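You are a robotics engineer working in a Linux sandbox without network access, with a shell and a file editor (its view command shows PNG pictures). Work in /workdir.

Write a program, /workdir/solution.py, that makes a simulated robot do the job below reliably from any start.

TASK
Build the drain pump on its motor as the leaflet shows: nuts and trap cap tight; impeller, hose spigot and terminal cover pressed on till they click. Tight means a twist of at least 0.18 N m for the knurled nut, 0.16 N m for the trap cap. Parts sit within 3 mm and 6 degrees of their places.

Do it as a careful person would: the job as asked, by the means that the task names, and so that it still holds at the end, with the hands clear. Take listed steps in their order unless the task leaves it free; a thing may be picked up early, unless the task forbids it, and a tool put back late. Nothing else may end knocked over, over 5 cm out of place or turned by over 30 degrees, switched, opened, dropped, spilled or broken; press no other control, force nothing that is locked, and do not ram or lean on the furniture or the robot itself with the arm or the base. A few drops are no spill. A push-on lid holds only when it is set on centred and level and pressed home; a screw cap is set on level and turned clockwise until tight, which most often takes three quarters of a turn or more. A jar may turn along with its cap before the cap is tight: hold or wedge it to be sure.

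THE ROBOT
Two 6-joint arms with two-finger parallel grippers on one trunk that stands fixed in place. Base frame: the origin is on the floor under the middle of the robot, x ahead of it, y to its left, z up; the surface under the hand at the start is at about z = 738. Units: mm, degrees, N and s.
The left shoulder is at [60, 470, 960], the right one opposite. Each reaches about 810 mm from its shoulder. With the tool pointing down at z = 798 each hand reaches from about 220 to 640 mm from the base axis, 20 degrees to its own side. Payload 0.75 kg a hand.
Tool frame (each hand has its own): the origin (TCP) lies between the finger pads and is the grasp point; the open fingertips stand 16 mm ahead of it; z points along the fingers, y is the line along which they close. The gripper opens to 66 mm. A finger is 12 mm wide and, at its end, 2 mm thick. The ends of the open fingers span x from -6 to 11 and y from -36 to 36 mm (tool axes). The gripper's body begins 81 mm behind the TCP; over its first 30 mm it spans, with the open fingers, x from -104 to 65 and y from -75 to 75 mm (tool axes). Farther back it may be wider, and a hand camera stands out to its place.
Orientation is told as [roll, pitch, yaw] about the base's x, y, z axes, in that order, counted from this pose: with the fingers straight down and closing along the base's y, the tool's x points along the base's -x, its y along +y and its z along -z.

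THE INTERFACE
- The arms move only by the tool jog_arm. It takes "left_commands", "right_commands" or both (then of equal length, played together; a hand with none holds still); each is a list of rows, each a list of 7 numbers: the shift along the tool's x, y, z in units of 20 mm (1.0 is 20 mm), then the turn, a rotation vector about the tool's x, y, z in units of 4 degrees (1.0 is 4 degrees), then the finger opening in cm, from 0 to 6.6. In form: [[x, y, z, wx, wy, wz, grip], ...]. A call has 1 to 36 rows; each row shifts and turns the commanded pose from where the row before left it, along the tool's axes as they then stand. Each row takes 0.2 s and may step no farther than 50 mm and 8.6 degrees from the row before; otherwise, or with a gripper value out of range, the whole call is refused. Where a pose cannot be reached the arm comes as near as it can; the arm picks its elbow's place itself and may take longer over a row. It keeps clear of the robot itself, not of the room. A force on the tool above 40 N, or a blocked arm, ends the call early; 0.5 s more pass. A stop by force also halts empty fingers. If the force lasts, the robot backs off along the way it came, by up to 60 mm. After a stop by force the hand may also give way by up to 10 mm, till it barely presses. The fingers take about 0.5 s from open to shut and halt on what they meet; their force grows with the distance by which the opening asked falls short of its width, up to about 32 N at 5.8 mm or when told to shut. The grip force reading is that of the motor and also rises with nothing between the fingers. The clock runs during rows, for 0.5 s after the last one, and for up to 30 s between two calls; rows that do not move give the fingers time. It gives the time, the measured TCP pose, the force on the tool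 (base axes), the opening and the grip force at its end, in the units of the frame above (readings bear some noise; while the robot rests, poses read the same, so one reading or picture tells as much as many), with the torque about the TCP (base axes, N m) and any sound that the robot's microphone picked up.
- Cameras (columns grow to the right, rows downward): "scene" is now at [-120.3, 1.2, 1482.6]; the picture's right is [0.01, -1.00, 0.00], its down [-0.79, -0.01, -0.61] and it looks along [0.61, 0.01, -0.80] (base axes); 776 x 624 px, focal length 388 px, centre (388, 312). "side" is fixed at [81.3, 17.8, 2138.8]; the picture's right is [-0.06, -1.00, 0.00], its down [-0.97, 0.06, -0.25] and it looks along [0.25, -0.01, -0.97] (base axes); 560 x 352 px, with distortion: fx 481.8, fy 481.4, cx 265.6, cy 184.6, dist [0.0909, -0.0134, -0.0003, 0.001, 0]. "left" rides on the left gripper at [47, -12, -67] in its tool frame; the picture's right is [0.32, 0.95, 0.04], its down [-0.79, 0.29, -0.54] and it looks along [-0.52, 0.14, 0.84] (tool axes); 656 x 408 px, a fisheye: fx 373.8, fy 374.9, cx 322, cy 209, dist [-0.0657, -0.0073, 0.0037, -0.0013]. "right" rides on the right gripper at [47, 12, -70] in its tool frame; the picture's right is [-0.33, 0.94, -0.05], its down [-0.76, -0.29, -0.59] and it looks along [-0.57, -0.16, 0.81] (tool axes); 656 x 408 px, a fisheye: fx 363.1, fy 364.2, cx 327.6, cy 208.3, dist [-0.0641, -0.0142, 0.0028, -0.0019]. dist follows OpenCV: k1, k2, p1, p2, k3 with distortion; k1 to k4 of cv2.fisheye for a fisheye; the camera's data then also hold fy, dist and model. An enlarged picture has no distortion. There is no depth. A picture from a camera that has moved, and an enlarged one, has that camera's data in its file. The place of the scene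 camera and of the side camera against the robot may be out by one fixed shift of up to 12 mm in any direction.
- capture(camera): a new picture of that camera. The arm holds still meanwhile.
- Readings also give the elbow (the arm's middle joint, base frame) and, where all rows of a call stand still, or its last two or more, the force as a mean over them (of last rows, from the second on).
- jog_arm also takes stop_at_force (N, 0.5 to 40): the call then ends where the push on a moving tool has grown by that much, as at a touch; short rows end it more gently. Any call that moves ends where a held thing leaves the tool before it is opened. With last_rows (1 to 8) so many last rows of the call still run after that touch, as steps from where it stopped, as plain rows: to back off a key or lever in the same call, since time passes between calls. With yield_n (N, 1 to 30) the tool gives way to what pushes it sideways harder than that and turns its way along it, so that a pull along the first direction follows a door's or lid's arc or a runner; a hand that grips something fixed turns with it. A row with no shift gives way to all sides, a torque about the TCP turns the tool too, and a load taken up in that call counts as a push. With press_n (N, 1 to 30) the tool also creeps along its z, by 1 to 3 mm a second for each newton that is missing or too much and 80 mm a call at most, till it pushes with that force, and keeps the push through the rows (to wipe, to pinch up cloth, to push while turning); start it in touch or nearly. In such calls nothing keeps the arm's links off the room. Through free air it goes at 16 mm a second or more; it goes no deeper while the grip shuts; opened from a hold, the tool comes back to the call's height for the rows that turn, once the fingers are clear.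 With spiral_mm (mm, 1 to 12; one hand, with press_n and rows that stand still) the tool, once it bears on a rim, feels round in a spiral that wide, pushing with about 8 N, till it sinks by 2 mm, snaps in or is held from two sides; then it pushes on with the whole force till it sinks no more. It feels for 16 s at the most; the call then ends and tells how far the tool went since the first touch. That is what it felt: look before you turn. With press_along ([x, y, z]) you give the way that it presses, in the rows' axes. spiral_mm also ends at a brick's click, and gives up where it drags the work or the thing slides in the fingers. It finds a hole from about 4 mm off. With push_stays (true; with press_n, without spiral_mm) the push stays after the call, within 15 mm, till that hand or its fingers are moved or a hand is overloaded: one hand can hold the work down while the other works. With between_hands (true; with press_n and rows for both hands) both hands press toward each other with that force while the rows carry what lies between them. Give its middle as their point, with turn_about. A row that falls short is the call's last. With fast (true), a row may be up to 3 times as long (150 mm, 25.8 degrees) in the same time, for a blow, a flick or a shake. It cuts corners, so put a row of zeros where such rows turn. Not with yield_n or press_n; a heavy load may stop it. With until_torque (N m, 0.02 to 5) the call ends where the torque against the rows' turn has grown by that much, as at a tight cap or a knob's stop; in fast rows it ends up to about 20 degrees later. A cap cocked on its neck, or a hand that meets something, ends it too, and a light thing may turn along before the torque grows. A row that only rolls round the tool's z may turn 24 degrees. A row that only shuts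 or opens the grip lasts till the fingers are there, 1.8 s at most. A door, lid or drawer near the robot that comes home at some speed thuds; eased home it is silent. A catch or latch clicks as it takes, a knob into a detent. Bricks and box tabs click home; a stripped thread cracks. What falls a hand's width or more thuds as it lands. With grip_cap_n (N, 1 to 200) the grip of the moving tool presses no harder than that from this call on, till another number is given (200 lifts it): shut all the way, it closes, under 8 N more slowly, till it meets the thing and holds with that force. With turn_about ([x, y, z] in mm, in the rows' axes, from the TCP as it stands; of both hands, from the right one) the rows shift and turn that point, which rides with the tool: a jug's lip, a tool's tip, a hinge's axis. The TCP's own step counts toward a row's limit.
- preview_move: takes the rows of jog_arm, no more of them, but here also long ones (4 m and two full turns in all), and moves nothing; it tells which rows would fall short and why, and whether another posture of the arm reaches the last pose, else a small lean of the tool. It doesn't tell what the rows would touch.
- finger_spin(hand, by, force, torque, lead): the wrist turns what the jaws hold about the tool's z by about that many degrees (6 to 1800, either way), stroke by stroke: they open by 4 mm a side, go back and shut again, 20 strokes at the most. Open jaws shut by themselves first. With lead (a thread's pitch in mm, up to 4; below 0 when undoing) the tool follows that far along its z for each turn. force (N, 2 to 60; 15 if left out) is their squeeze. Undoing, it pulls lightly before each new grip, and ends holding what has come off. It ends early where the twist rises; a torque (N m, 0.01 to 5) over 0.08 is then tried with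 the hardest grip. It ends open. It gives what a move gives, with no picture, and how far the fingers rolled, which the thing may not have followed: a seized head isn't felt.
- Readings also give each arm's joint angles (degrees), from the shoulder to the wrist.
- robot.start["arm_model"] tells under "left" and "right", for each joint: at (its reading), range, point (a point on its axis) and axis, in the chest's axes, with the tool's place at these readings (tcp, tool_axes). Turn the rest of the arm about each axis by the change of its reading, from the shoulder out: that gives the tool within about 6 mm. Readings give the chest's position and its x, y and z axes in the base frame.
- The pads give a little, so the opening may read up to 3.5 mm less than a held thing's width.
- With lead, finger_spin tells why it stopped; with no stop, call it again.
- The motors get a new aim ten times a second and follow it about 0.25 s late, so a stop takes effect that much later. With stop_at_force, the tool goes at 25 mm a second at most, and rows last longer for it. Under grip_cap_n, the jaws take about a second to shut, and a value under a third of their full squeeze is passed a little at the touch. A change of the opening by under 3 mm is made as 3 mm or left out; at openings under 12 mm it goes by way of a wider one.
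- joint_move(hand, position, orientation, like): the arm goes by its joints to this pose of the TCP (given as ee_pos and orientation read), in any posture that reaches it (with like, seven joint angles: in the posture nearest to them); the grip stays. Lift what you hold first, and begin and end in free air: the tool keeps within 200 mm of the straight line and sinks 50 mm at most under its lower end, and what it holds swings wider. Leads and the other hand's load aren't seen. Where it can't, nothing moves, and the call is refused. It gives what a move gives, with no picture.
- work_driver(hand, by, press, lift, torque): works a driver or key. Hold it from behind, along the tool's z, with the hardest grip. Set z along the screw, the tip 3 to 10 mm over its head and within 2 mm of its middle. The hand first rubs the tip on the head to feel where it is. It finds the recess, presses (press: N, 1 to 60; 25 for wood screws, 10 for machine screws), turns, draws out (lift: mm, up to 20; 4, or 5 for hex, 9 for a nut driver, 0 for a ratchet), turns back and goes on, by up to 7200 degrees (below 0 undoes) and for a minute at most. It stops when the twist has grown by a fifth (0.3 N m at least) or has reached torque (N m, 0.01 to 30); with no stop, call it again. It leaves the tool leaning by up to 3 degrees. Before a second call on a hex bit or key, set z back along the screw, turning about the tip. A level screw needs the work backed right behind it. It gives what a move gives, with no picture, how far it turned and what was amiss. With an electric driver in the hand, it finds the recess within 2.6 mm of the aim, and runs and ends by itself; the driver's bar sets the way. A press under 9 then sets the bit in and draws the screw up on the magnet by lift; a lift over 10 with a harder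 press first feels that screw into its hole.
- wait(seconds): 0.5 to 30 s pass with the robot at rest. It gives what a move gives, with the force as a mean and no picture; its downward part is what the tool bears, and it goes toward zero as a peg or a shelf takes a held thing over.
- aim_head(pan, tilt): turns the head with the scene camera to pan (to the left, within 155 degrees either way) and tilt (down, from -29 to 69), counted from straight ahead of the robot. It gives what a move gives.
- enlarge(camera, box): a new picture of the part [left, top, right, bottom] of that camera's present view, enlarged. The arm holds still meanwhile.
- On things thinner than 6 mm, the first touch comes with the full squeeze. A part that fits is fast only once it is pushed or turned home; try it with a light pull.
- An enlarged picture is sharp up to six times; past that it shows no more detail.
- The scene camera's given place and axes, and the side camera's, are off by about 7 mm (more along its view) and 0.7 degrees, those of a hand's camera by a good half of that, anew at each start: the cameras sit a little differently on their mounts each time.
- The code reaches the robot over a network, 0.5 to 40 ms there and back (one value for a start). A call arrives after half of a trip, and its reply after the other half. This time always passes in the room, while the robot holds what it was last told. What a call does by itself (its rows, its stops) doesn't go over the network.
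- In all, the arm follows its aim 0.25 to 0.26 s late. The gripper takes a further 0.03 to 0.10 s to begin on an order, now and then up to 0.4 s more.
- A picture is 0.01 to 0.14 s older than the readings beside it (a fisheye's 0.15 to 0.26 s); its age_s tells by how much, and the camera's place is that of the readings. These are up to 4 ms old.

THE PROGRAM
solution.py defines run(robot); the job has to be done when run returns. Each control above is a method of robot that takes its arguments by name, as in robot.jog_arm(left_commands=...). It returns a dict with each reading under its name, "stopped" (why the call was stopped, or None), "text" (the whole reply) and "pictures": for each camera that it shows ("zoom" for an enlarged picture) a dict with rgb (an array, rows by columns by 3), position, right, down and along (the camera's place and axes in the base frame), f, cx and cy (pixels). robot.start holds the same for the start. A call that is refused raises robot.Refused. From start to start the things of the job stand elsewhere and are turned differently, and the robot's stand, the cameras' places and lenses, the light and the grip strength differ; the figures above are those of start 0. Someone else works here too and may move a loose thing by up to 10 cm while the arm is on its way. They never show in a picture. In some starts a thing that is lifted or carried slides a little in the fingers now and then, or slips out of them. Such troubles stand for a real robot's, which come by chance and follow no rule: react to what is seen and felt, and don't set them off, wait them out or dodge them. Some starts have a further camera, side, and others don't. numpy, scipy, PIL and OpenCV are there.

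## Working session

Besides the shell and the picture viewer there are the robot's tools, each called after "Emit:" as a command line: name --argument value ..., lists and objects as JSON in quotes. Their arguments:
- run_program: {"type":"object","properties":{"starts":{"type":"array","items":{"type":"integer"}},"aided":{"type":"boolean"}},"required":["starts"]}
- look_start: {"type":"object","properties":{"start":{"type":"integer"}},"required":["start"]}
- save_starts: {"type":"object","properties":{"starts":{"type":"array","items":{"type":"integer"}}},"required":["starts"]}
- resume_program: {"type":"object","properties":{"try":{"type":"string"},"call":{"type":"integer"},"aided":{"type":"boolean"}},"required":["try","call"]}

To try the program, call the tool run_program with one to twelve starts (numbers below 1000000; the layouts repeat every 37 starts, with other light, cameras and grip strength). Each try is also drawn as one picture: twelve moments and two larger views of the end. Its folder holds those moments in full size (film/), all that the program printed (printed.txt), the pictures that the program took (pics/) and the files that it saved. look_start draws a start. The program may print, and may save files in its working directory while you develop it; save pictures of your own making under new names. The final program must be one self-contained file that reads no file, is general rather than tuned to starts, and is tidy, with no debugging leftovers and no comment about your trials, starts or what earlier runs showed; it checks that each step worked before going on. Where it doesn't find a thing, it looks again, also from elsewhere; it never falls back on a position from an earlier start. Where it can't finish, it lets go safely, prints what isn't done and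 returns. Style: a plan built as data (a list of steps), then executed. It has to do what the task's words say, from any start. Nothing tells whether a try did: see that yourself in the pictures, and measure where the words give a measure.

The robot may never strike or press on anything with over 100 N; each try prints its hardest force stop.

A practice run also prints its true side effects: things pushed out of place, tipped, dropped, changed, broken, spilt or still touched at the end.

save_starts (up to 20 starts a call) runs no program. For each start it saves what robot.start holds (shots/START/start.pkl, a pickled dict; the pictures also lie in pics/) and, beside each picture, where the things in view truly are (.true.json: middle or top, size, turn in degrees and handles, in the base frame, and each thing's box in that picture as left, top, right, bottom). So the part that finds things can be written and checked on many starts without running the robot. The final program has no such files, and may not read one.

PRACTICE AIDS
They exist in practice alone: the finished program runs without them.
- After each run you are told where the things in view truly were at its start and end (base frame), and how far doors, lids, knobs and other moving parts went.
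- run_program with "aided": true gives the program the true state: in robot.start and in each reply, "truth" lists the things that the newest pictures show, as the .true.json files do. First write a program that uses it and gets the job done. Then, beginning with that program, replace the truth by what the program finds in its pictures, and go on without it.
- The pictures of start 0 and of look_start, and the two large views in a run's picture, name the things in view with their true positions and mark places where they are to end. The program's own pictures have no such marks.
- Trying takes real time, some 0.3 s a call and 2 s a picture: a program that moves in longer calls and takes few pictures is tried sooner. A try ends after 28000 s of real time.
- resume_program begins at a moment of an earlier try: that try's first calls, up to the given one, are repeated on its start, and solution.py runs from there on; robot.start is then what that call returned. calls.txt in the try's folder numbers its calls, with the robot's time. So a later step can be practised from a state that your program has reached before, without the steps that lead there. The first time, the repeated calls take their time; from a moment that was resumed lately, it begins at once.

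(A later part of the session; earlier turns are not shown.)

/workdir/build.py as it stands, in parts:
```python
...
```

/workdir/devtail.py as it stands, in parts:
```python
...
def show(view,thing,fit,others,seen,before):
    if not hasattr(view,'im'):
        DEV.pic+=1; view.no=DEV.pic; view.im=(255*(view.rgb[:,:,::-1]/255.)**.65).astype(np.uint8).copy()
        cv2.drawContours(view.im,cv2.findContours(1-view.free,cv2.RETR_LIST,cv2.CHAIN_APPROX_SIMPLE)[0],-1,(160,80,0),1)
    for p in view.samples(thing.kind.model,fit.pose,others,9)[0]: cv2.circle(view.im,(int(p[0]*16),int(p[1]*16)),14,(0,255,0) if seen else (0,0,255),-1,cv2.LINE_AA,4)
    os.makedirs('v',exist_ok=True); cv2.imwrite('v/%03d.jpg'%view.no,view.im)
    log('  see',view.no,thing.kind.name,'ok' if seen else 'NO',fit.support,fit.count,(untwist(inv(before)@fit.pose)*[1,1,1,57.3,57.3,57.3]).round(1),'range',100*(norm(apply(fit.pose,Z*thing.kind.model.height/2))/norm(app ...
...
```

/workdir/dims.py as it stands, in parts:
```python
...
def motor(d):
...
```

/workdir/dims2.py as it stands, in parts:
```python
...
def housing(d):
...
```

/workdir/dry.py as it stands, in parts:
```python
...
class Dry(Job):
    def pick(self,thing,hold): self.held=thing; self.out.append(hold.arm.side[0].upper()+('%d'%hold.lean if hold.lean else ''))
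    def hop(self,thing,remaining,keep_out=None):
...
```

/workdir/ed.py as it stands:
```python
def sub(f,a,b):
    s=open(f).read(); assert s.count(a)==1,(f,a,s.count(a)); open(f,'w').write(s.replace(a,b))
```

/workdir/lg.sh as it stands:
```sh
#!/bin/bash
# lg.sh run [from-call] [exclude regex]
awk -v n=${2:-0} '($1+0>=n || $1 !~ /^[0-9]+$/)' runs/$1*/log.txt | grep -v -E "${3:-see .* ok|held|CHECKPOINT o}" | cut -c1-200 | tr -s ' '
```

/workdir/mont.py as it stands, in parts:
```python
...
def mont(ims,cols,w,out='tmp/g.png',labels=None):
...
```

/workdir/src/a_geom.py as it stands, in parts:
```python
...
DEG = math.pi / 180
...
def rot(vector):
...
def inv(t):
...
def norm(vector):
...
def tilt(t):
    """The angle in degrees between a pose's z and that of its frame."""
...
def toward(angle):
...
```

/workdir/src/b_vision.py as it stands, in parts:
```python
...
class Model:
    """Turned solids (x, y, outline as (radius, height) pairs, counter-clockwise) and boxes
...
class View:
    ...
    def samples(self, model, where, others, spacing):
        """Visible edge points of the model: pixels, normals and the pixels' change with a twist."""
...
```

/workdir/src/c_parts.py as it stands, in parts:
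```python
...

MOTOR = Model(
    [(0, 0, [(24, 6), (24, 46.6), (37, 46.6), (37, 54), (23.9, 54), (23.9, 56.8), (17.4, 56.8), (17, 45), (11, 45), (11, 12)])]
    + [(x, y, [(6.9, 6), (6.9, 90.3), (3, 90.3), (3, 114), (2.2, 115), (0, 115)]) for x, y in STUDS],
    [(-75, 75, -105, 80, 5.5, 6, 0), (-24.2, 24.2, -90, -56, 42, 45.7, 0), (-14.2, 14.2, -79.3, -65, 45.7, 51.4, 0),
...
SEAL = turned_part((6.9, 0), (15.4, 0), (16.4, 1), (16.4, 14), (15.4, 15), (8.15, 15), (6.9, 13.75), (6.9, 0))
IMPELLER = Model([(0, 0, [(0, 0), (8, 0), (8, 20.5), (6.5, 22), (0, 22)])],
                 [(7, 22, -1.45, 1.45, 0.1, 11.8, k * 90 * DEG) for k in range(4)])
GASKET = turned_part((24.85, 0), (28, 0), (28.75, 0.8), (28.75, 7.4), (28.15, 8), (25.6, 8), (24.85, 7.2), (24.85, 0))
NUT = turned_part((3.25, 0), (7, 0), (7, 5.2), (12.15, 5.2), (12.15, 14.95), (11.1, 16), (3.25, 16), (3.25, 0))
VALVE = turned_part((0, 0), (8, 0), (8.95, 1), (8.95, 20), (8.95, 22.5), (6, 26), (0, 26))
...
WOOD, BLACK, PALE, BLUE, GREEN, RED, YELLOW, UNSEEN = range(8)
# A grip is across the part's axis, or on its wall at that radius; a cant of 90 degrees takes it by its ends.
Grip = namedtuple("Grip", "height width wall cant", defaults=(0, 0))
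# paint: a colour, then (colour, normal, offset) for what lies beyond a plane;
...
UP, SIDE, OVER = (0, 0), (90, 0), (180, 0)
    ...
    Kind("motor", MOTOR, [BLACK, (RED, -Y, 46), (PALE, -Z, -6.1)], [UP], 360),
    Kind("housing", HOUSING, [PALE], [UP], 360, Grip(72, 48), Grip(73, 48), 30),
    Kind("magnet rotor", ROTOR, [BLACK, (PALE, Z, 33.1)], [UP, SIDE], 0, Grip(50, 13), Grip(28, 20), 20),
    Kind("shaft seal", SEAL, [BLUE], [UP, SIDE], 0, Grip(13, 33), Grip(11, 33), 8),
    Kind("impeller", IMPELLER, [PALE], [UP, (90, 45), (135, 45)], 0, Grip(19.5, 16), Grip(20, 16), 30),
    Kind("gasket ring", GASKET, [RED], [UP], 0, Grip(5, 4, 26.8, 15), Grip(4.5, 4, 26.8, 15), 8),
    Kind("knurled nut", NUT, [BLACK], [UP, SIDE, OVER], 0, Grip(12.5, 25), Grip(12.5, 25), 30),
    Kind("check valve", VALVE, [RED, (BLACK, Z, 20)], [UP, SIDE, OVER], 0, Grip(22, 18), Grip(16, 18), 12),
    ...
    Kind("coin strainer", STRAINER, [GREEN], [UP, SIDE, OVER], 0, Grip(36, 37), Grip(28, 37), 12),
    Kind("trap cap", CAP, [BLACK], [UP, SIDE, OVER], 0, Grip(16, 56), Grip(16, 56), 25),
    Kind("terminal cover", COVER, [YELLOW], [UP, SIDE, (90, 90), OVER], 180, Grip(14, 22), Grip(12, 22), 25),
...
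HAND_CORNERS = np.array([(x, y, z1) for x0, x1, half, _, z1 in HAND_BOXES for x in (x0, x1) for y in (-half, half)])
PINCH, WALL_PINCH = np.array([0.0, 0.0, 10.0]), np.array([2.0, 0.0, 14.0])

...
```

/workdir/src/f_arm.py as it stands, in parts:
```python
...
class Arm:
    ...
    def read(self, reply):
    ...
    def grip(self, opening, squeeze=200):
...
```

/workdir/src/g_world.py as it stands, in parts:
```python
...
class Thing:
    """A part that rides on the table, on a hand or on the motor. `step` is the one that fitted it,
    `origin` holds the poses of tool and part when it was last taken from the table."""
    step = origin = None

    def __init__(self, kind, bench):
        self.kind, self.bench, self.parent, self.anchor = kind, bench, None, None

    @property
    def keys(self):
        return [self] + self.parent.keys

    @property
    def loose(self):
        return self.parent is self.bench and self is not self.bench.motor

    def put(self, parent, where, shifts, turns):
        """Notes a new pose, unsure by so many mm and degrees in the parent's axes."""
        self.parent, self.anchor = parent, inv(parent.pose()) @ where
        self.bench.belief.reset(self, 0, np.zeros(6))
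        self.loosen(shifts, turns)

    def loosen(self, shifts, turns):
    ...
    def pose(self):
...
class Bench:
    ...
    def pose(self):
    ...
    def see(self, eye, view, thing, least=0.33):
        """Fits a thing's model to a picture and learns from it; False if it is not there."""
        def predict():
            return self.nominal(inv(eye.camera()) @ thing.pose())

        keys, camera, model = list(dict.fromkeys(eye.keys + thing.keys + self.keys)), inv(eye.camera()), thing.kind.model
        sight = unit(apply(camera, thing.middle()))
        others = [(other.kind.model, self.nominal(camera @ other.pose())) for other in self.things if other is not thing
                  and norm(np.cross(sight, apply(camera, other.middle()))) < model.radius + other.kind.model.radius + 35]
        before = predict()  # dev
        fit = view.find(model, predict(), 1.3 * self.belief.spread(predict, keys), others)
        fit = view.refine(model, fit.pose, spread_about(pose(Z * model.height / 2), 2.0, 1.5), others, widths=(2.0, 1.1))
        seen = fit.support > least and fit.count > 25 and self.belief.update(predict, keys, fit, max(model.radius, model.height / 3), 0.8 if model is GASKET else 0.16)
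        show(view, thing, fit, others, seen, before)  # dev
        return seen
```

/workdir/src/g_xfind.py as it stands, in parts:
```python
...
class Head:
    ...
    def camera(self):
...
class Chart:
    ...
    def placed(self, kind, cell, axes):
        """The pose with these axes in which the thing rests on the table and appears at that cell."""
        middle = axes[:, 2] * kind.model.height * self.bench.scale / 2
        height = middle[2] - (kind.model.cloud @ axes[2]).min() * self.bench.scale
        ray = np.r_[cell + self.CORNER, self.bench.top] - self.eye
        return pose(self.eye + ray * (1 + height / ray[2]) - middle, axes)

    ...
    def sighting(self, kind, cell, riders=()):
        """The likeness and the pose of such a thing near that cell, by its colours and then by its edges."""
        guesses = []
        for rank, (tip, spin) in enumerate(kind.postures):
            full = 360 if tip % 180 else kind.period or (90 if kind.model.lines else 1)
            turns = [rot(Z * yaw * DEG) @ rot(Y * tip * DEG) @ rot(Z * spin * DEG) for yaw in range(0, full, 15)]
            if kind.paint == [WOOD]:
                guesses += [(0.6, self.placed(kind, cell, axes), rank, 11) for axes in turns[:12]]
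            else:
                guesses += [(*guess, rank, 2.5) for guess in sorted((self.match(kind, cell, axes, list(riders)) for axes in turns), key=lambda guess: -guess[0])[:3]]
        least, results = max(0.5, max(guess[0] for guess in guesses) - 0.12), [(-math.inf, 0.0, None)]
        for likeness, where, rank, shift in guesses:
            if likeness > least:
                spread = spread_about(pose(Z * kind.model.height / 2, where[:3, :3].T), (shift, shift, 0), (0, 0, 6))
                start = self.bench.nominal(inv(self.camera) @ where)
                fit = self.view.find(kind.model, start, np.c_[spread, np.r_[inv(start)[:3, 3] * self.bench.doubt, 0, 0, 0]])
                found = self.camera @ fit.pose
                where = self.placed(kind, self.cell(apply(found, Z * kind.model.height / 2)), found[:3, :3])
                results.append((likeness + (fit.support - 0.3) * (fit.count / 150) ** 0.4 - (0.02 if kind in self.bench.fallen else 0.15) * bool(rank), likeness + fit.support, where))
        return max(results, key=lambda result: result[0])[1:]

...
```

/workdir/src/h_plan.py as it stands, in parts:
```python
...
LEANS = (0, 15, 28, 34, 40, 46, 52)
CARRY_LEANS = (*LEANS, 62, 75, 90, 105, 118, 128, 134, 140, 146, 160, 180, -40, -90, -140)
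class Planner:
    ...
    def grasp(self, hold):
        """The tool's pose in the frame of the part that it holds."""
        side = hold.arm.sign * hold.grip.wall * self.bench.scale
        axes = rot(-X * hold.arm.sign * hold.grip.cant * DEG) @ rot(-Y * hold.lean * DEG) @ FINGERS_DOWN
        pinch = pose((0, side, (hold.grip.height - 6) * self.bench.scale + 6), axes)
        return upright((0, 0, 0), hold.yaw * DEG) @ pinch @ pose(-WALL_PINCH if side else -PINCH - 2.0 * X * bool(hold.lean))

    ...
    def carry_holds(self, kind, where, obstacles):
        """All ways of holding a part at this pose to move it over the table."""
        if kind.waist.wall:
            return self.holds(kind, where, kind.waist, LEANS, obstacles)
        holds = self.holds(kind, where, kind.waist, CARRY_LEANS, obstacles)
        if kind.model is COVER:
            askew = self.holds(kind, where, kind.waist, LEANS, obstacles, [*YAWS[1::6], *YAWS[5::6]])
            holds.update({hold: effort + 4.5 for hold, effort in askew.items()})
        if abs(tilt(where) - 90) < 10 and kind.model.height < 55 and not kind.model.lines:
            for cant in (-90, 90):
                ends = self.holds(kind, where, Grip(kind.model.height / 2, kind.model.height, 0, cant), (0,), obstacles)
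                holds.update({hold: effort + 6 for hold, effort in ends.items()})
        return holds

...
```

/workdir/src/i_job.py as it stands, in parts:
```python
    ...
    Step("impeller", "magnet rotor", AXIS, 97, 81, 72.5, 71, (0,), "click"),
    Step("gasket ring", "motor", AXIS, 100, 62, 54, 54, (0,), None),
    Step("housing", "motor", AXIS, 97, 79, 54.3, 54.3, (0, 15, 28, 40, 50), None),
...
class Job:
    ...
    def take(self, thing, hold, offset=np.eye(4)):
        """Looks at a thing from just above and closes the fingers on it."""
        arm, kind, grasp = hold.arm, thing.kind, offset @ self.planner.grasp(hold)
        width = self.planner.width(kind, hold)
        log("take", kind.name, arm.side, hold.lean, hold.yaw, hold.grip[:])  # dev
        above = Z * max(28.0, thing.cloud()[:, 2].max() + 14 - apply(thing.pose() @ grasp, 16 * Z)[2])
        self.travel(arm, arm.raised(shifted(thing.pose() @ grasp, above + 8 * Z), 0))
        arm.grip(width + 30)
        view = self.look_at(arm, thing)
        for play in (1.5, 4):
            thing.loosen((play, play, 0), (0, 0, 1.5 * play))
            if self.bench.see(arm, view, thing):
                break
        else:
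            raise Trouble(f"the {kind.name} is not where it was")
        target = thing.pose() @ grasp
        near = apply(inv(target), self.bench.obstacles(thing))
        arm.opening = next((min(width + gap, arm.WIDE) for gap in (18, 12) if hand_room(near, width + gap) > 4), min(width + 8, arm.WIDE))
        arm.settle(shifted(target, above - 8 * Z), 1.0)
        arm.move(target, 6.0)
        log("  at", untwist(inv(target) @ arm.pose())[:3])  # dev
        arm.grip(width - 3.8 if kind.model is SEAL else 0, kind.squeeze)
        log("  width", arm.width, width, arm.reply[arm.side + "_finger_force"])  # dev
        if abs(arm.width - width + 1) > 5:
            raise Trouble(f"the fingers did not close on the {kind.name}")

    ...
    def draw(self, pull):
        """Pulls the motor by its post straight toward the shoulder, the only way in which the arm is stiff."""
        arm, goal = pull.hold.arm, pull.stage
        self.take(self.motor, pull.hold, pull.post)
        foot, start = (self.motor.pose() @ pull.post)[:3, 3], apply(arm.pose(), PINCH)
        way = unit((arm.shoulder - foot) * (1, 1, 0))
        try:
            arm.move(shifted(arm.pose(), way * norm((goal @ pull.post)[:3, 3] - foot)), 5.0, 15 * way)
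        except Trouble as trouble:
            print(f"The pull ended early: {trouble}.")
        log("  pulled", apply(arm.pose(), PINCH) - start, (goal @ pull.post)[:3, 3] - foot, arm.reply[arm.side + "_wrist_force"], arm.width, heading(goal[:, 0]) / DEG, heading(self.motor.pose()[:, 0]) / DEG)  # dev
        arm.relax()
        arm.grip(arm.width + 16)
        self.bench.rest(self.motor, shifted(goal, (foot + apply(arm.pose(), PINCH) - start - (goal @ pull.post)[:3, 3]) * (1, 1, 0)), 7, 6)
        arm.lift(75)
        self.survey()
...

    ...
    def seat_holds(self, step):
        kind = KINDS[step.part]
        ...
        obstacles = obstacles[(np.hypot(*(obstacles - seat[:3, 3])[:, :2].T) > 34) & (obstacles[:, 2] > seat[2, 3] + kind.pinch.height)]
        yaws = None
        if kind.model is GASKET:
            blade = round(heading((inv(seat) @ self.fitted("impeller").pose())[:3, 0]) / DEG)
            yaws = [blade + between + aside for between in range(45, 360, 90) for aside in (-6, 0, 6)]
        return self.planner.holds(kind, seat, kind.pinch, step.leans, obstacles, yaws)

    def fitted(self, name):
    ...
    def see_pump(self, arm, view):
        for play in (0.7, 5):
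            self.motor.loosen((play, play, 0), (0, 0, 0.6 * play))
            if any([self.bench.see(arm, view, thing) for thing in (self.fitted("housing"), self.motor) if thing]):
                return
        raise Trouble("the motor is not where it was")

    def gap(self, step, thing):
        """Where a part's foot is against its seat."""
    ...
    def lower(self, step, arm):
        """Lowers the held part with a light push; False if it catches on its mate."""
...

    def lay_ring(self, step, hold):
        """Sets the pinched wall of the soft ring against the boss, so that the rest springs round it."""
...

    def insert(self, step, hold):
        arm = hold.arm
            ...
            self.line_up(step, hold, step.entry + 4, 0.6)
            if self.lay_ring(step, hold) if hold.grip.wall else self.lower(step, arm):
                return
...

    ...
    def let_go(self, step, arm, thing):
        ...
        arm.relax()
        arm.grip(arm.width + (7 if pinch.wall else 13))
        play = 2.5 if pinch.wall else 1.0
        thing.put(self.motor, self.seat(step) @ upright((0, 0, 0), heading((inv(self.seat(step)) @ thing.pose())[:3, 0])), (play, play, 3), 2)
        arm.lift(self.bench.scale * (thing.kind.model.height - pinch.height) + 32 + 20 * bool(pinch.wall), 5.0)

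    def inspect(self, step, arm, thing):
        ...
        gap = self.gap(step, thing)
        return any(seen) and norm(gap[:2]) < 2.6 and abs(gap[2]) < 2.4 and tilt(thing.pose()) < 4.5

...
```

```bash
cd /workdir && cp -r src tmp/src_040 && python - <<'E'
from ed import sub
f='src/g_xfind.py'
sub(f,'(kind.model.cloud @ axes[2]).min() *','(kind.model.cloud @ axes[2]).min(initial=0) *')
sub(f,'kind.period or (90 if kind.model.lines else 1)','kind.period or 1')
f='src/c_parts.py'
sub(f,'(12.15, 5.2), (12.15, 14.95), (11.1, 16)','(12.4, 5.2), (12.4, 14.95), (11.35, 16)')
sub(f,'k * 90 * DEG) for k in range(4)])','yaw * DEG) for yaw in (45, 135, 225, 315)])')
sub(f,'''

MOTOR = Model(''','''

def squeezed_ring(inner, outer, height, dent):
    """A ring that is pressed in by `dent` from both sides along y."""
    def radius(round_radius, angle):
        return round_radius + dent * (0.96 * math.cos(2 * angle) - 0.04)

    angles = np.linspace(0, 2 * math.pi, 37)
    rims = [[radius(r, a) * toward(a) + z * Z for a in angles] for r in (inner, outer) for z in (0, height)]
    return Model(blockers=[(radius(inner, a) + 0.5, radius(outer, a) - 0.5, -2.4, 2.4, 0, height, a) for a in angles[1:]],
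                 lines=[pair for rim in rims for pair in zip(rim, rim[1:])])


MOTOR = Model(''')
sub(f,'NUT = turned_part','HELD_GASKET = squeezed_ring(24.95, 28.65, 7.6, 3.0)\nNUT = turned_part')
sub(f,'''# A grip is across the part's axis, or on its wall at that radius; a cant of 90 degrees takes it by its ends.
Grip = namedtuple("Grip", "height width wall cant", defaults=(0, 0))''','''# A grip is across the part's axis, which crosses the pads `ahead` of the tool's z. Rubber is held by a `dent`
# of so many mm. A cant of 90 degrees takes the part by its ends.
Grip = namedtuple("Grip", "height width ahead dent cant", defaults=(2.0, 0, 0))''')
sub(f,'Grip(13, 33), Grip(11, 33), 8)','Grip(13, 33, 3, 3.8), Grip(11, 33, 3, 3.8), 8)')
sub(f,'[UP, (90, 45), (135, 45)], 0,','[UP, SIDE, (135, 0)], 90,')
sub(f,'[UP], 0, Grip(5, 4, 26.8, 15), Grip(4.5, 4, 26.8, 15), 8)','[UP], 0, Grip(6.6, 57.5, 3.3, 5.8), Grip(6.6, 57.5, 3.3, 5.8), 6)')
sub(f,'Grip(12.5, 25), Grip(12.5, 25)','Grip(12.5, 25, 0), Grip(12.5, 25)')
sub(f,'Grip(16, 56), Grip(16, 56)','Grip(16, 56, 0), Grip(16, 56)')
sub(f,'PINCH, WALL_PINCH = np.array([0.0, 0.0, 10.0]), np.array([2.0, 0.0, 14.0])','PINCH = 10.0 * Z')
f='src/h_plan.py'
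sub(f,'''        side = hold.arm.sign * hold.grip.wall * self.bench.scale
        axes = rot(-X * hold.arm.sign * hold.grip.cant * DEG) @''','''        axes = rot(X * hold.grip.cant * DEG) @''')
sub(f,'pose((0, side, (hold.grip.height - 6) * self.bench.scale + 6), axes)','pose(Z * ((hold.grip.height - 6) * self.bench.scale + 6), axes)')
sub(f,'pose(-WALL_PINCH if side else -PINCH - 2.0 * X * bool(hold.lean))','pose(-PINCH - hold.grip.ahead * X)')
sub(f,'''        if kind.waist.wall:
            return self.holds(kind, where, kind.waist, LEANS, obstacles)
        holds = self.holds(kind, where, kind.waist, CARRY_LEANS, obstacles)''','''        holds = self.holds(kind, where, kind.waist, CARRY_LEANS, obstacles)''')
sub(f,'Grip(kind.model.height / 2, kind.model.height, 0, cant)','kind.waist._replace(height=kind.model.height / 2, width=kind.model.height, cant=cant)')
f='src/g_world.py'
sub(f,'''    @property
    def loose(self):''','''    @property
    def model(self):
        return HELD_GASKET if self.kind.model is GASKET and isinstance(self.parent, Arm) else self.kind.model

    @property
    def loose(self):''')
sub(f,'inv(eye.camera()), thing.kind.model','inv(eye.camera()), thing.model')
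sub(f,'0.8 if model is GASKET else 0.16','0.8 if thing.kind.model in (GASKET, SEAL) else 0.16')
f='src/i_job.py'
sub(f,'100, 62, 54, 54, (0,)','100, 62, 56, 54, (0, 15)')
sub(f,'arm.grip(width - 3.8 if kind.model is SEAL else 0, kind.squeeze)','arm.grip(width - hold.grip.dent if hold.grip.dent else 0, kind.squeeze)')
sub(f,'abs(arm.width - width + 1) > 5','abs(arm.width + hold.grip.dent + 1 - width) > 5')
s=open(f).read()
a=s.index('        yaws = None\n'); b=s.index('        return self.planner.holds(kind, seat, kind.pinch, step.leans')
s=s[:a]+s[b:]
a=s.index('    def lay_ring'); b=s.index('    def insert')
s=s[:a]+s[b:]
open(f,'w').write(s)
sub(f,'step.leans, obstacles, yaws)','step.leans, obstacles)')
sub(f,'self.lay_ring(step, hold) if hold.grip.wall else self.lower(step, arm)','self.lower(step, arm)')
sub(f,'(7 if pinch.wall else 13)','13')
sub(f,'2.5 if pinch.wall else 1.0','2.5 if pinch.dent else 1.0')
sub(f,'20 * bool(pinch.wall)','25 * (thing.kind.model is GASKET)')
sub('devtail.py','view.samples(thing.kind.model,','view.samples(thing.model,')
sub('dry.py',"'%d'%hold.lean if hold.lean else ''))","'%d'%hold.lean if hold.lean else ''))")
E
grep -n "wall" src/*.py; python dry.py 1 2 19 10
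./lg.sh 040_start1 230 "see .* ok|CHECKPOINT o|found|settle|twist|regrip|held" | head -70;  ./lg.sh 040_start3 70 "see .* ok|CHECKPOINT o|found|settle|twist|regrip" | head -16
```

```text
1 9s r0 PULLr85,lean0,rot-17,c152 |rot L15 |sea R15 |imp r28 R |rin L15 |hou L15 |nut R |nut l0 R |nut l0 R |val R |spi r90 r52 R |str R |cap R |cov R-20
2 5s PULLr33,lean0,rot11,c80 |rot L15 |sea R |imp R |rin L15 |hou L15 |nut R |nut L |nut l15 R |val L |spi r90 r52 R |str R15 |cap R |cov R12
19 8s r0 r0 r0 r0 r90 PULLr58,lean46,rot-3,c346 PULLr148,lean34,rot-4,c256 PULLr39,lean0,rot0,c70 |rot R |sea R |imp l0 R |rin l0 R |hou L28 |nut R |nut R |nut R |val R |spi r52 R |str R15 |cap l0 R |cov R-20
10 9s l0 l0 l0 PULLl103,lean0,rot26,c194 |rot L |sea L |imp L |rin L |hou L |nut L |nut L |nut L |val L |spi r105 r-40 L |str r0 L |cap r0 L |cov r0 L20
236 371 ring [ 1.28 -0.79 2.09]
242 378 seated True [ 0.52 -0.77 0.88] 1.58
246 383 seated True [ 0.49 -0.75 0.8 ] 1.56
246 383 TRUTH gasket ring [-0.1 -0.8 0.5] tilt None yaw None motor [333.0, -97.0] 79.0
246 383 CHECKPOINT 4 call 246
246 383 take housing left 28 195 (72, 48, 0, 0)
250 390 see 40 housing NO 0.62 868 [ 1.7 -4.8 -6.4 -0. -0.1 0.2] range 3.62 Bench 187
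253 395 at [0.63 0.48 0.84]
254 396 width 50.9 45.93 33.6
254 396 TROUBLE the fingers did not close on the housing
273 414 take housing left 28 195 (72, 48, 0, 0)
280 426 at [ 1.49 -1.27 0.45]
281 427 width 50.9 45.99 33.2
281 427 TROUBLE the fingers did not close on the housing
300 445 take housing left 28 195 (72, 48, 0, 0)
306 456 at [ 0.32 0.79 -0.02]
307 457 width 43.8 46.01 32.6
318 475 lowered [-0.13 -0.44 1.09] 1.13
324 481 seated True [-0.38 1.02 0.16] 0.22
328 486 seated True [-0.33 1.05 0.29] 0.2
328 486 TRUTH housing [-0.3 1.3 -0.3] tilt 0 yaw 79.0 motor [333.0, -97.0] 79.0
328 486 CHECKPOINT 5 call 328
328 486 take knurled nut right 0 0 (12.5, 25, 0, 0)
335 500 at [ 1.07 0.22 -0.09]
336 501 width 22.1 23.96 32.6
349 520 lowered [-0.06 1.49 8.04] 2.39
350 521 lowered [-0.07 1.45 8.05] 2.4
351 522 lowered [-0.17 1.39 8.06] 2.41
357 527 see 54 motor NO 0.82 163 [-1.4 0.8 -0.5 -0.1 0.1 0.3] range 0.34 Bench 222
360 532 see 55 motor NO 0.78 139 [-0.8 0.5 0.7 -0.5 -0.1 0.6] range -0.39 Bench 212
369 543 see 56 motor NO 0.83 164 [-1.3 1. -0.6 -0.1 0.1 0.2] range 0.35 Bench 217
372 547 see 57 motor NO 0.85 134 [-0.7 0.8 0.4 -0.2 -0.1 0.4] range -0.2 Bench 208
379 556 see 58 motor NO 0.84 181 [-1.1 1. 0.1 -0.2 0.1 0. ] range -0.09 Bench 216
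382 561 see 59 motor NO 0.85 136 [-0.7 1. 0.5 -0.2 -0.1 0.3] range -0.3 Bench 207
389 570 see 60 motor NO 0.84 188 [-1.1 1.2 -0.4 -0.1 0.1 -0. ] range 0.16 Bench 215
392 575 see 61 motor NO 0.84 141 [-0.7 1.1 0.3 -0.2 -0.1 0.2] range -0.21 Bench 206
399 584 see 62 motor NO 0.85 188 [-1.2 1.3 -0.5 -0.1 0.1 -0. ] range 0.21 Bench 213
402 589 see 63 motor NO 0.87 142 [-0.5 1.2 0.1 -0. -0.1 0.2] range -0.09 Bench 204
411 600 see 64 motor NO 0.85 182 [-1.2 1.3 -0.7 0. 0.1 -0. ] range 0.34 Bench 212
414 605 see 65 motor NO 0.85 138 [-0.5 1.1 0.4 -0.1 -0.2 0.2] range -0.27 Bench 203
436 626 seated True [-0.09 1.22 2.4 ] 0.17
440 630 seated True [-0.22 0.61 0.58] 0.36
440 630 TRUTH knurled nut [-0.2 0.7 -0.6] tilt 0 yaw 17.0 motor [329.0, -99.0] 80.0
440 630 CHECKPOINT 6 call 440
440 630 hop knurled nut [397.59 135.5 754.82] [270. 48. 746.07] [0. 0. 1.] (0, 330, Grip(height=12.5, width=25, wall=0, cant=0))
440 630 take knurled nut left 0 330 (12.5, 25, 0, 0)
447 644 at [ 0.43 0.73 -0.38]
448 645 width 22.1 23.96 32.5
457 656 take knurled nut right 0 60 (12.5, 25, 0, 0)
464 672 at [1.39 0.23 1.67]
465 673 width 22.1 23.96 33.7
475 686 lowered [ 0.05 -0.43 13.86] 8.46
476 687 lowered [-0.09 -0.38 13.54] 8.13
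477 688 lowered [-0.02 -0.09 13.24] 7.81
483 695 lowered [ 0.03 -0.46 13.79] 8.39
484 696 lowered [-0.21 -0.17 13.56] 8.15
485 697 lowered [-1.45 1.36 7.05] 1.35
581 812 seated True [-0.87 0.06 2.29] 0.65
585 816 seated True [-0.19 0.08 0.2 ] 0.78
585 816 TRUTH knurled nut [-0.7 -0.3 0.5] tilt 0 yaw 92.0 motor [327.0, -102.0] 80.0
585 816 CHECKPOINT 7 call 585
585 816 hop knurled nut [383.16 187.24 754.32] [270. 48. 746.66] [0. 0. 1.] (0, 330, Grip(height=12.5, width=25, wall=0, cant=0))
585 816 take knurled nut left 0 30 (12.5, 25, 0, 0)
592 832 at [-0.93 1.33 -0.77]
593 833 width 22.1 23.94 33.3
603 848 take knurled nut right 0 210 (12.5, 25, 0, 0)
613 870 at [-0.63 -0.84 0.06]
614 872 width 22.1 23.95 32.5
623 883 lowered [ 0.9 -0.05 12.99] 7.57
624 884 lowered [ 0.59 0.14 12.6 ] 7.16
74 116 motor [ 385.05 -145.54 733.73] -3.51
74 116 CHECKPOINT 0 call 74
74 116 take magnet rotor right 0 90 (50, 13, 0, 0)
80 129 at [ 0.01 0.15 -0.37]
81 130 width 12.6 13.81 19.5
82 132 ! jog_arm {'stopped': 'stopped in row 3 (right hand): the held thing left the tool; the commanded pose is now the measured one', 'heard': 'thud', 'stopped in row 3 (right hand)': 'the held t
82 132 TROUBLE the right arm was stopped in row 3 (right hand): the held thing left the tool; the commanded pose is now the measured one
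83 132 MOVED magnet rotor [208.0, 140.0, 47.0] tilt 150 by 761.33
136 207 TROUBLE no magnet rotor in sight
137 207 MOVED magnet rotor [283.0, 180.0, 4.0] tilt 90 by None
191 282 TROUBLE no magnet rotor in sight
192 282 MOVED magnet rotor [283.0, 180.0, 4.0] tilt 90 by None
246 356 TROUBLE no magnet rotor in sight
247 356 MOVED magnet rotor [283.0, 180.0, 4.0] tilt 90 by None
```

```bash
cd /workdir && ./lg.sh 040_start1 623 "see .* ok|see.*motor NO|CHECKPOINT|found|settle|regrip|held| at | width" | cut -c1-120 | head -80;  for s in 10 19; do grep -B6 -A2 -m1 TROUBLE runs/040_start$s/log.txt | cut -c1-160 | tr -s ' '; done; grep -h -E "pulled|  motor " runs/040_start*/log.txt | tr -s ' '
```

```text
623 883 lowered [ 0.9 -0.05 12.99] 7.57
624 884 lowered [ 0.59 0.14 12.6 ] 7.16
625 885 lowered [-1.26 0.23 7.99] 2.34
690 971 twist 85.49 0.06 [-0.52 0.05 12.87]
695 975 twist 145.23 0.07 [-0.42 0.5 12.67]
696 976 twist 148.54 0.06 [-0.38 0.41 12.67]
710 990 twist -118.72 0.08 [-0.16 0.58 12.35]
711 990 twist -115.14 0.11 [-0.17 0.57 12.25]
712 991 twist -111.8 0.14 [-0.07 0.6 12.25]
713 992 twist -108.46 0.18 [-0.07 0.58 12.25]
714 992 twist -105.4 0.21 [-0.06 0.59 12.26]
715 993 twist -101.92 0.24 [-0.08 0.58 12.26]
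716 994 twist -98.25 0.3 [-0.09 0.69 12.26]
722 1001 seated True [-0.59 -0.42 2.07] 0.53
726 1006 seated True [-0.33 -0.03 0.55] 0.87
726 1006 TRUTH knurled nut [0.2 0.8 0.5] tilt 0 yaw -126.0 motor [327.0, -105.0] 78.0
726 1006 take check valve right 0 345 (22, 18, 0, 0)
743 1037 lowered [-0.76 -0.01 2.16] 1.05
749 1043 seated True [-0.13 0.08 -0. ] 0.3
753 1047 seated True [-0.21 0.06 0.25] 0.31
753 1047 TRUTH check valve [0.3 1.1 0.3] tilt 0 yaw 117.0 motor [327.0, -105.0] 78.0
753 1047 take hose spigot right 52 15 (21, 33, 0, 0)
775 1091 take hose spigot right 0 240 (40, 22, 0, 0)
795 1123 lowered [-0.07 0.25 3.31] 1.76
796 1124 lowered [-0.4 0.31 2.19] 0.59
797 1125 push 4 [-0.42 0.41 2.09] [5.0, 12.1, 15.4]
798 1126 push 7 [-0.88 0.58 1.99] [6.3, 11.0, 21.1]
799 1127 ! jog_arm {'heard': 'snap'}
799 1127 push 10 [-0.93 0.2 1.1 ] [8.8, 15.2, 21.4]
805 1134 seated True [-0.08 0.03 0.31] 0.1
809 1139 seated True [-0.04 0. 0.14] 0.07
809 1139 TRUTH hose spigot [ 0.5 0.1 -0.2] tilt 0 yaw 0.0 motor [326.0, -105.0] 78.0
809 1139 take coin strainer right 0 45 (36, 37, 0, 0)
825 1165 lowered [-0.55 0.1 0.81] -0.16
831 1172 seated True [-0.12 -0.24 -0.32] 0.21
835 1176 seated True [-0.15 -0.31 -0.18] 0.12
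835 1176 TRUTH coin strainer [ 0.5 0.4 -0. ] tilt 0 yaw -91.0 motor [326.0, -105.0] 78.0
835 1176 take trap cap right 0 0 (16, 56, 0, 0)
852 1204 lowered [ 1.09 -0.19 8.2 ] 2.57
853 1205 lowered [ 0.16 -0.18 7.31] 1.64
854 1206 lowered [ 0.15 -0.14 7.2 ] 1.52
865 1214 twist 101.75 0.09 [-0.13 0.14 24.19]
866 1215 twist 105.23 0.06 [-0.24 0.13 24.09]
924 1267 twist -35.34 0.19 [-0.35 -0.05 15.22]
925 1268 twist -32.06 0.24 [-0.36 -0.05 15.12]
926 1268 twist -28.65 0.28 [-0.35 -0.06 15.12]
932 1275 seated True [-0.06 -0.08 0.56] 0.15
936 1280 seated True [-0.02 -0.08 0.32] 0.17
936 1280 TRUTH trap cap [ 0.5 0.4 -0.1] tilt 0 yaw 154.0 motor [326.0, -105.0] 78.0
936 1280 take terminal cover right -20 270 (14, 22, 0, 0)
956 1311 lowered [-0.04 0.73 2.07] 0.86
957 1312 push 4 [-0.48 0.51 1.86] [4.9, 3.7, 12.0]
958 1313 push 7 [-0.96 0.14 1.17] [9.2, 10.4, 19.9]
959 1314 ! jog_arm {'heard': 'snap'}
959 1314 push 10 [-0.36 -0.32 0.17] [7.5, 10.9, 25.1]
965 1320 seated True [-0.2 -0.85 0.07] 3.69
969 1325 seated True [-0.17 -0.85 -0.38] 3.72
969 1325 TRUTH terminal cover [-0.3 0.9 0.7] tilt 0 yaw -101.0 motor [326.0, -105.0] 78.0
92 162 take knurled nut left 0 300 (12.5, 25, 0, 0)
96 171 see 21 knurled nut ok 0.67 342 [ 0.5 1.7 -2.1 -0.2 0.4 -0. ] range 1.18 Bench 139
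97 173 settle 1 [-0.18 -0.53 -1.49] [ 0.04 -0.18 0.06 -0.05 -0.02 0.11]
98 174 at [ 0.77 0.78 -1.08]
99 176 width 24.0 25.72 32.3
101 182 ! jog_arm {'stopped': 'stopped in row 21 (left hand): the held thing left the tool; the commanded pose is now the measured one', 'heard': 'thud', 'st
101 182 TROUBLE the left arm was stopped in row 21 (left hand): the held thing left the tool; the commanded pose is now the measured one
102 182 MOVED knurled nut [504.0, 640.0, 749.0] tilt 0 by 222.95
116 192 see 22 motor ok 0.67 941 [ 1.5 -4.5 -0.6 0.4 0.1 0.3] range 0.44 Bench 923
294 454 TRUTH shaft seal [ 1.7 -1.1 -1.1] tilt None yaw None motor [359.0, -131.0] 42.0
294 454 CHECKPOINT 2 call 294
294 454 hop impeller [449.24 497.78 743.42] [354. 108. 733.09] [0. 0. 1.] (0, 315, Grip(height=20, width=16, wall=0, cant=0))
294 454 take impeller left 0 285 (20, 16, 0, 0)
299 465 see 45 impeller NO 0.0 572 [0. 0. 0. 0. 0. 0.] range 0.0 Bench 149
299 465 see 45 impeller NO 0.0 572 [0. 0. 0. 0. 0. 0.] range 0.0 Bench 149
299 465 TROUBLE the impeller is not where it was
300 465 MOVED impeller [531.0, 524.0, 741.0] tilt 0 by 85.9
314 475 see 46 motor ok 0.68 921 [ 0.4 -2.1 -0.8 0.2 -0. 0.1] range 0.2 Bench 944
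77 129 pulled [-84.96 -92.12 -6.24] [-74.2 -68.15 -0.16] [11.8, 12.2, 0.5] 13.8 73.37 90.52
90 142 motor [325.42 -93.36 739.85] 79.0
146 252 pulled [-109.25 88.97 -6.59] [-97.86 65.34 0.39] [12.0, -9.6, 0.0] 14.8 109.01 84.79
159 264 motor [377.89 144.89 740.19] 97.33
114 179 pulled [-58.12 -55.34 -7.92] [-37.92 -47.22 -1.01] [14.0, 18.8, 1.5] 12.6 131.67 129.18
127 189 motor [493.18 -22.36 732.27] 126.78
138 214 pulled [-117.62 -125.67 -3.18] [ -95.46 -116.31 -0.24] [11.3, 13.0, 2.0] 13.4 133.34 126.6
151 224 motor [ 373.11 -147.45 732.28] 130.9
159 241 pulled [-38.49 -38.92 -3.67] [-17.45 -25.01 -2.57] [11.7, 13.0, 1.7] 13.4 131.97 130.53
172 253 motor [ 337.52 -182.21 732.4 ] 132.71
150 251 pulled [-50.25 -51.28 1.51] [-42.92 -41.81 1.32] [20.8, 13.3, 5.4] 12.9 40.87 43.69
163 262 motor [517.02 28.03 726.05] 33.49
187 306 pulled [-109.07 -118.18 -20.86] [-105.17 -106.99 -0. ] [2.1, 2.3, -0.6] 0.0 32.14 33.28
200 318 motor [416.25 -61.5 726.22] 40.01
210 338 pulled [-58.03 -60.53 -1.41] [-41.47 -42.81 -0.02] [11.7, 14.7, -0.9] 13.3 37.96 39.94
223 348 motor [ 356.61 -121.78 726.18] 42.13
61 104 pulled [-31.56 -63.51 -7.55] [-13.42 -43.78 -0.13] [11.1, 15.3, -0.2] 15.6 98.53 87.12
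74 116 motor [323.41 -88.29 740.37] 102.02
61 106 pulled [-47.26 -49.42 -5.2 ] [-26.76 -36.27 -0.09] [13.1, 14.8, 0.3] 15.1 -6.91 -14.2
74 116 motor [ 385.05 -145.54 733.73] -3.51
```

```bash
cd /workdir && python - <<'E'
from ed import sub
f='src/i_job.py'
sub(f,'5.0, 15 * way)','5.0, 7 * way)')
sub(f,'''        for play in (0.7, 5):
            self.motor.loosen((play, play, 0), (0, 0, 0.6 * play))
            if any([self.bench.see(arm, view, thing) for thing in (self.fitted("housing"), self.motor) if thing]):
''','''        housing = self.fitted("housing")
        if housing:
            housing.loosen((0.4, 0.4, 0.1), (0.1, 0.1, 0.4))
        for play in (0.7, 5):
            self.motor.loosen((play, play, 0), (0, 0, 0.6 * play))
            if any([self.bench.see(arm, view, thing) for thing in (housing, self.motor) if thing]):
''')
f='src/c_parts.py'
sub(f,'Grip(72, 48), Grip(73, 48)','Grip(74, 48), Grip(74, 48)')
sub(f,'defaults=(2.0, 0, 0)','defaults=(3.0, 0, 0)')
sub(f,'Grip(28, 20), 20)','Grip(28, 20), 15)')
sub('src/h_plan.py','9e-4','8e-4')
E
grep -h "see.*seal" runs/040_start{2,19}/log.txt | grep -v "Bench [2-9]..$" | cut -c1-100 | tr -s ' '; grep -h "see.*cover.*Thing" runs/040_start1/log.txt
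```

```text
108 175 see 21 shaft seal ok 0.58 597 [ 1.8 -1.5 -3.8 -0.1 0.6 0.2] range 3.28 Bench 132
115 185 see 22 shaft seal ok 0.41 271 [ 0.1 0.4 -1. 2.1 -0.4 0. ] range 0.99 Arm 101
118 188 see 23 shaft seal ok 0.43 273 [ 0.1 0.3 -0.2 0.6 -0.1 0. ] range 0.27 Arm 101
126 200 see 24 shaft seal ok 0.6 352 [ 1.9 1.1 2.2 2.3 -2.4 0. ] range -1.07 Thing 137
130 204 see 25 shaft seal ok 0.64 345 [ 0. -0.1 -1. -1.1 0.8 -0. ] range 0.48 Thing 188
11 6 see 1 shaft seal ok 0.77 93 [-1.2 0.1 -0.7 0. -0.1 -0. ] range -0.02 Bench 1003
81 149 see 19 shaft seal ok 0.59 541 [-0.7 -0.3 -2.7 -0.2 1.1 0.1] range 1.54 Bench 149
88 158 see 20 shaft seal ok 0.38 504 [ 1.8 2.5 -2.4 4.7 -0.8 0. ] range 3.14 Arm 115
163 262 see 28 shaft seal ok 0.76 87 [ 0.3 -1.7 -1.1 0.4 0.1 -0. ] range 0.16 Bench 1055
200 318 see 32 shaft seal ok 0.76 87 [ 0.6 -0.5 -0.9 0.3 0.1 0. ] range 0.12 Bench 1055
223 348 see 34 shaft seal ok 0.76 87 [ 0.6 -0.5 -0.9 0.3 0.1 0. ] range 0.11 Bench 1055
261 405 see 40 shaft seal ok 0.64 516 [-0.4 0.5 -0.2 0.8 1. -0. ] range -0.02 Bench 150
271 422 see 41 shaft seal ok 0.42 198 [-4.4 1.3 1.7 7.6 11.7 0.1] range -2.56 Arm 115
275 427 see 42 shaft seal ok 0.44 198 [-1.6 0.3 1. -0.7 1.9 0. ] range -1.52 Arm 112
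290 449 see 43 shaft seal ok 0.79 224 [-1.6 -1.4 1.9 0.2 -0. -0. ] range -1.3 Thing 144
294 454 see 44 shaft seal ok 0.8 276 [-0.5 -0.4 1. -0.1 -0.2 0. ] range -0.54 Thing 215
965 1320   see 136 terminal cover ok 0.82 140 [-0.3 -0.9 -0.  -3.7  0.9 -0.3] range 0.07 Thing 157
969 1325   see 137 terminal cover ok 0.8 50 [ 0.1  0.2 -0.1 -0.3 -0.2  0.1] range -0.02 Thing 233
```

```bash
cd /workdir && python - <<'E'
from mont import *
L=[]
for s,n in ((2,21),(2,23),(2,24),(2,25),(19,20),(19,42),(19,43),(1,136)):
    im=cv2.imread(f'runs/040_start{s}/v/{n:03d}.jpg'); c=im.shape[0]//2; k=190 if n not in(21,20) else 320
    L.append(im[c-k:c+k,c-k:c+k])
mont(L,4,380)
E
```

```text
(no output)
```

View /workdir/tmp/g.png

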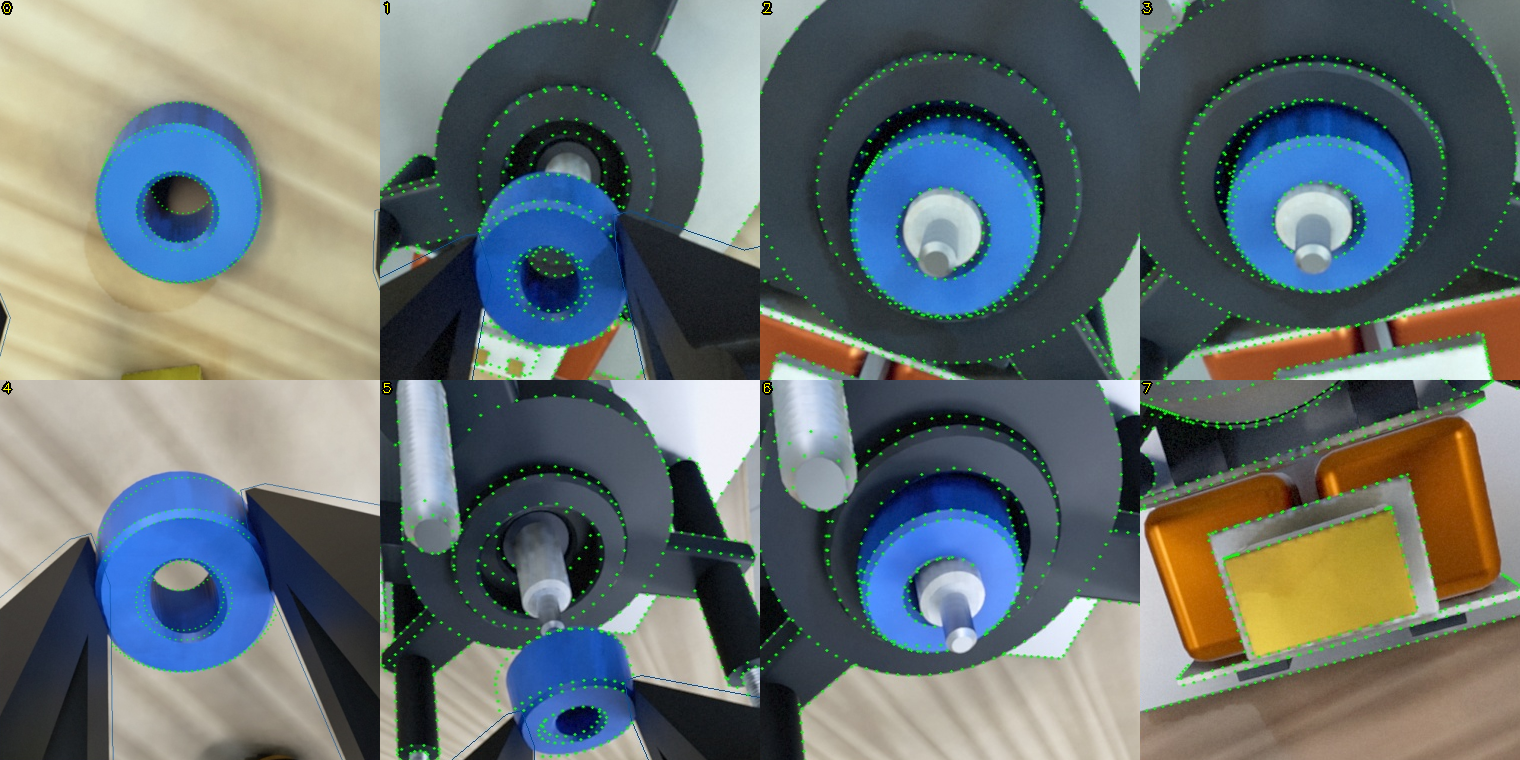

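```bash
cd /workdir && python - <<'E'
from ed import sub
f='src/c_parts.py'
sub(f,'''def squeezed_ring(inner, outer, height, dent):
    """A ring that is pressed in by `dent` from both sides along y."""''','''def squeezed_ring(inner, outer, height, dent, bulge):
    """A rubber ring that is pressed in from both sides along y."""''')
sub(f,'round_radius + dent * (0.96 * math.cos(2 * angle) - 0.04)','round_radius + bulge * math.cos(angle) ** 2 - dent * math.sin(angle) ** 2')
sub(f,'for z in (0, height)]','for z in (0.4, height - 0.4)]')
sub(f,'-2.4, 2.4, 0, height, a)','-2.4, 2.4, 0.4, height - 0.4, a)')
sub(f,'HELD_GASKET = squeezed_ring(24.95, 28.65, 7.6, 3.0)','SQUEEZED = {GASKET: squeezed_ring(24.95, 28.65, 8, 3.0, 2.75), SEAL: squeezed_ring(7.3, 16.2, 15, 2.0, 0.9)}')
sub('src/g_world.py','HELD_GASKET if self.kind.model is GASKET and isinstance(self.parent, Arm) else self.kind.model','SQUEEZED.get(self.kind.model, self.kind.model) if isinstance(self.parent, Arm) else self.kind.model')
f='src/i_job.py'
sub(f,'norm(gap[:2]) < 2.6 and abs(gap[2]) < 2.4 and tilt(thing.pose()) < 4.5','norm(gap[:2]) < (1.5 if thing.kind.model is GASKET else 2.7) and abs(gap[2]) < 2.5 and tilt(thing.pose()) < 5.5')
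E
python build.py all devtail.py "run=guarded(spied(run))"
```

```text
(no output)
```

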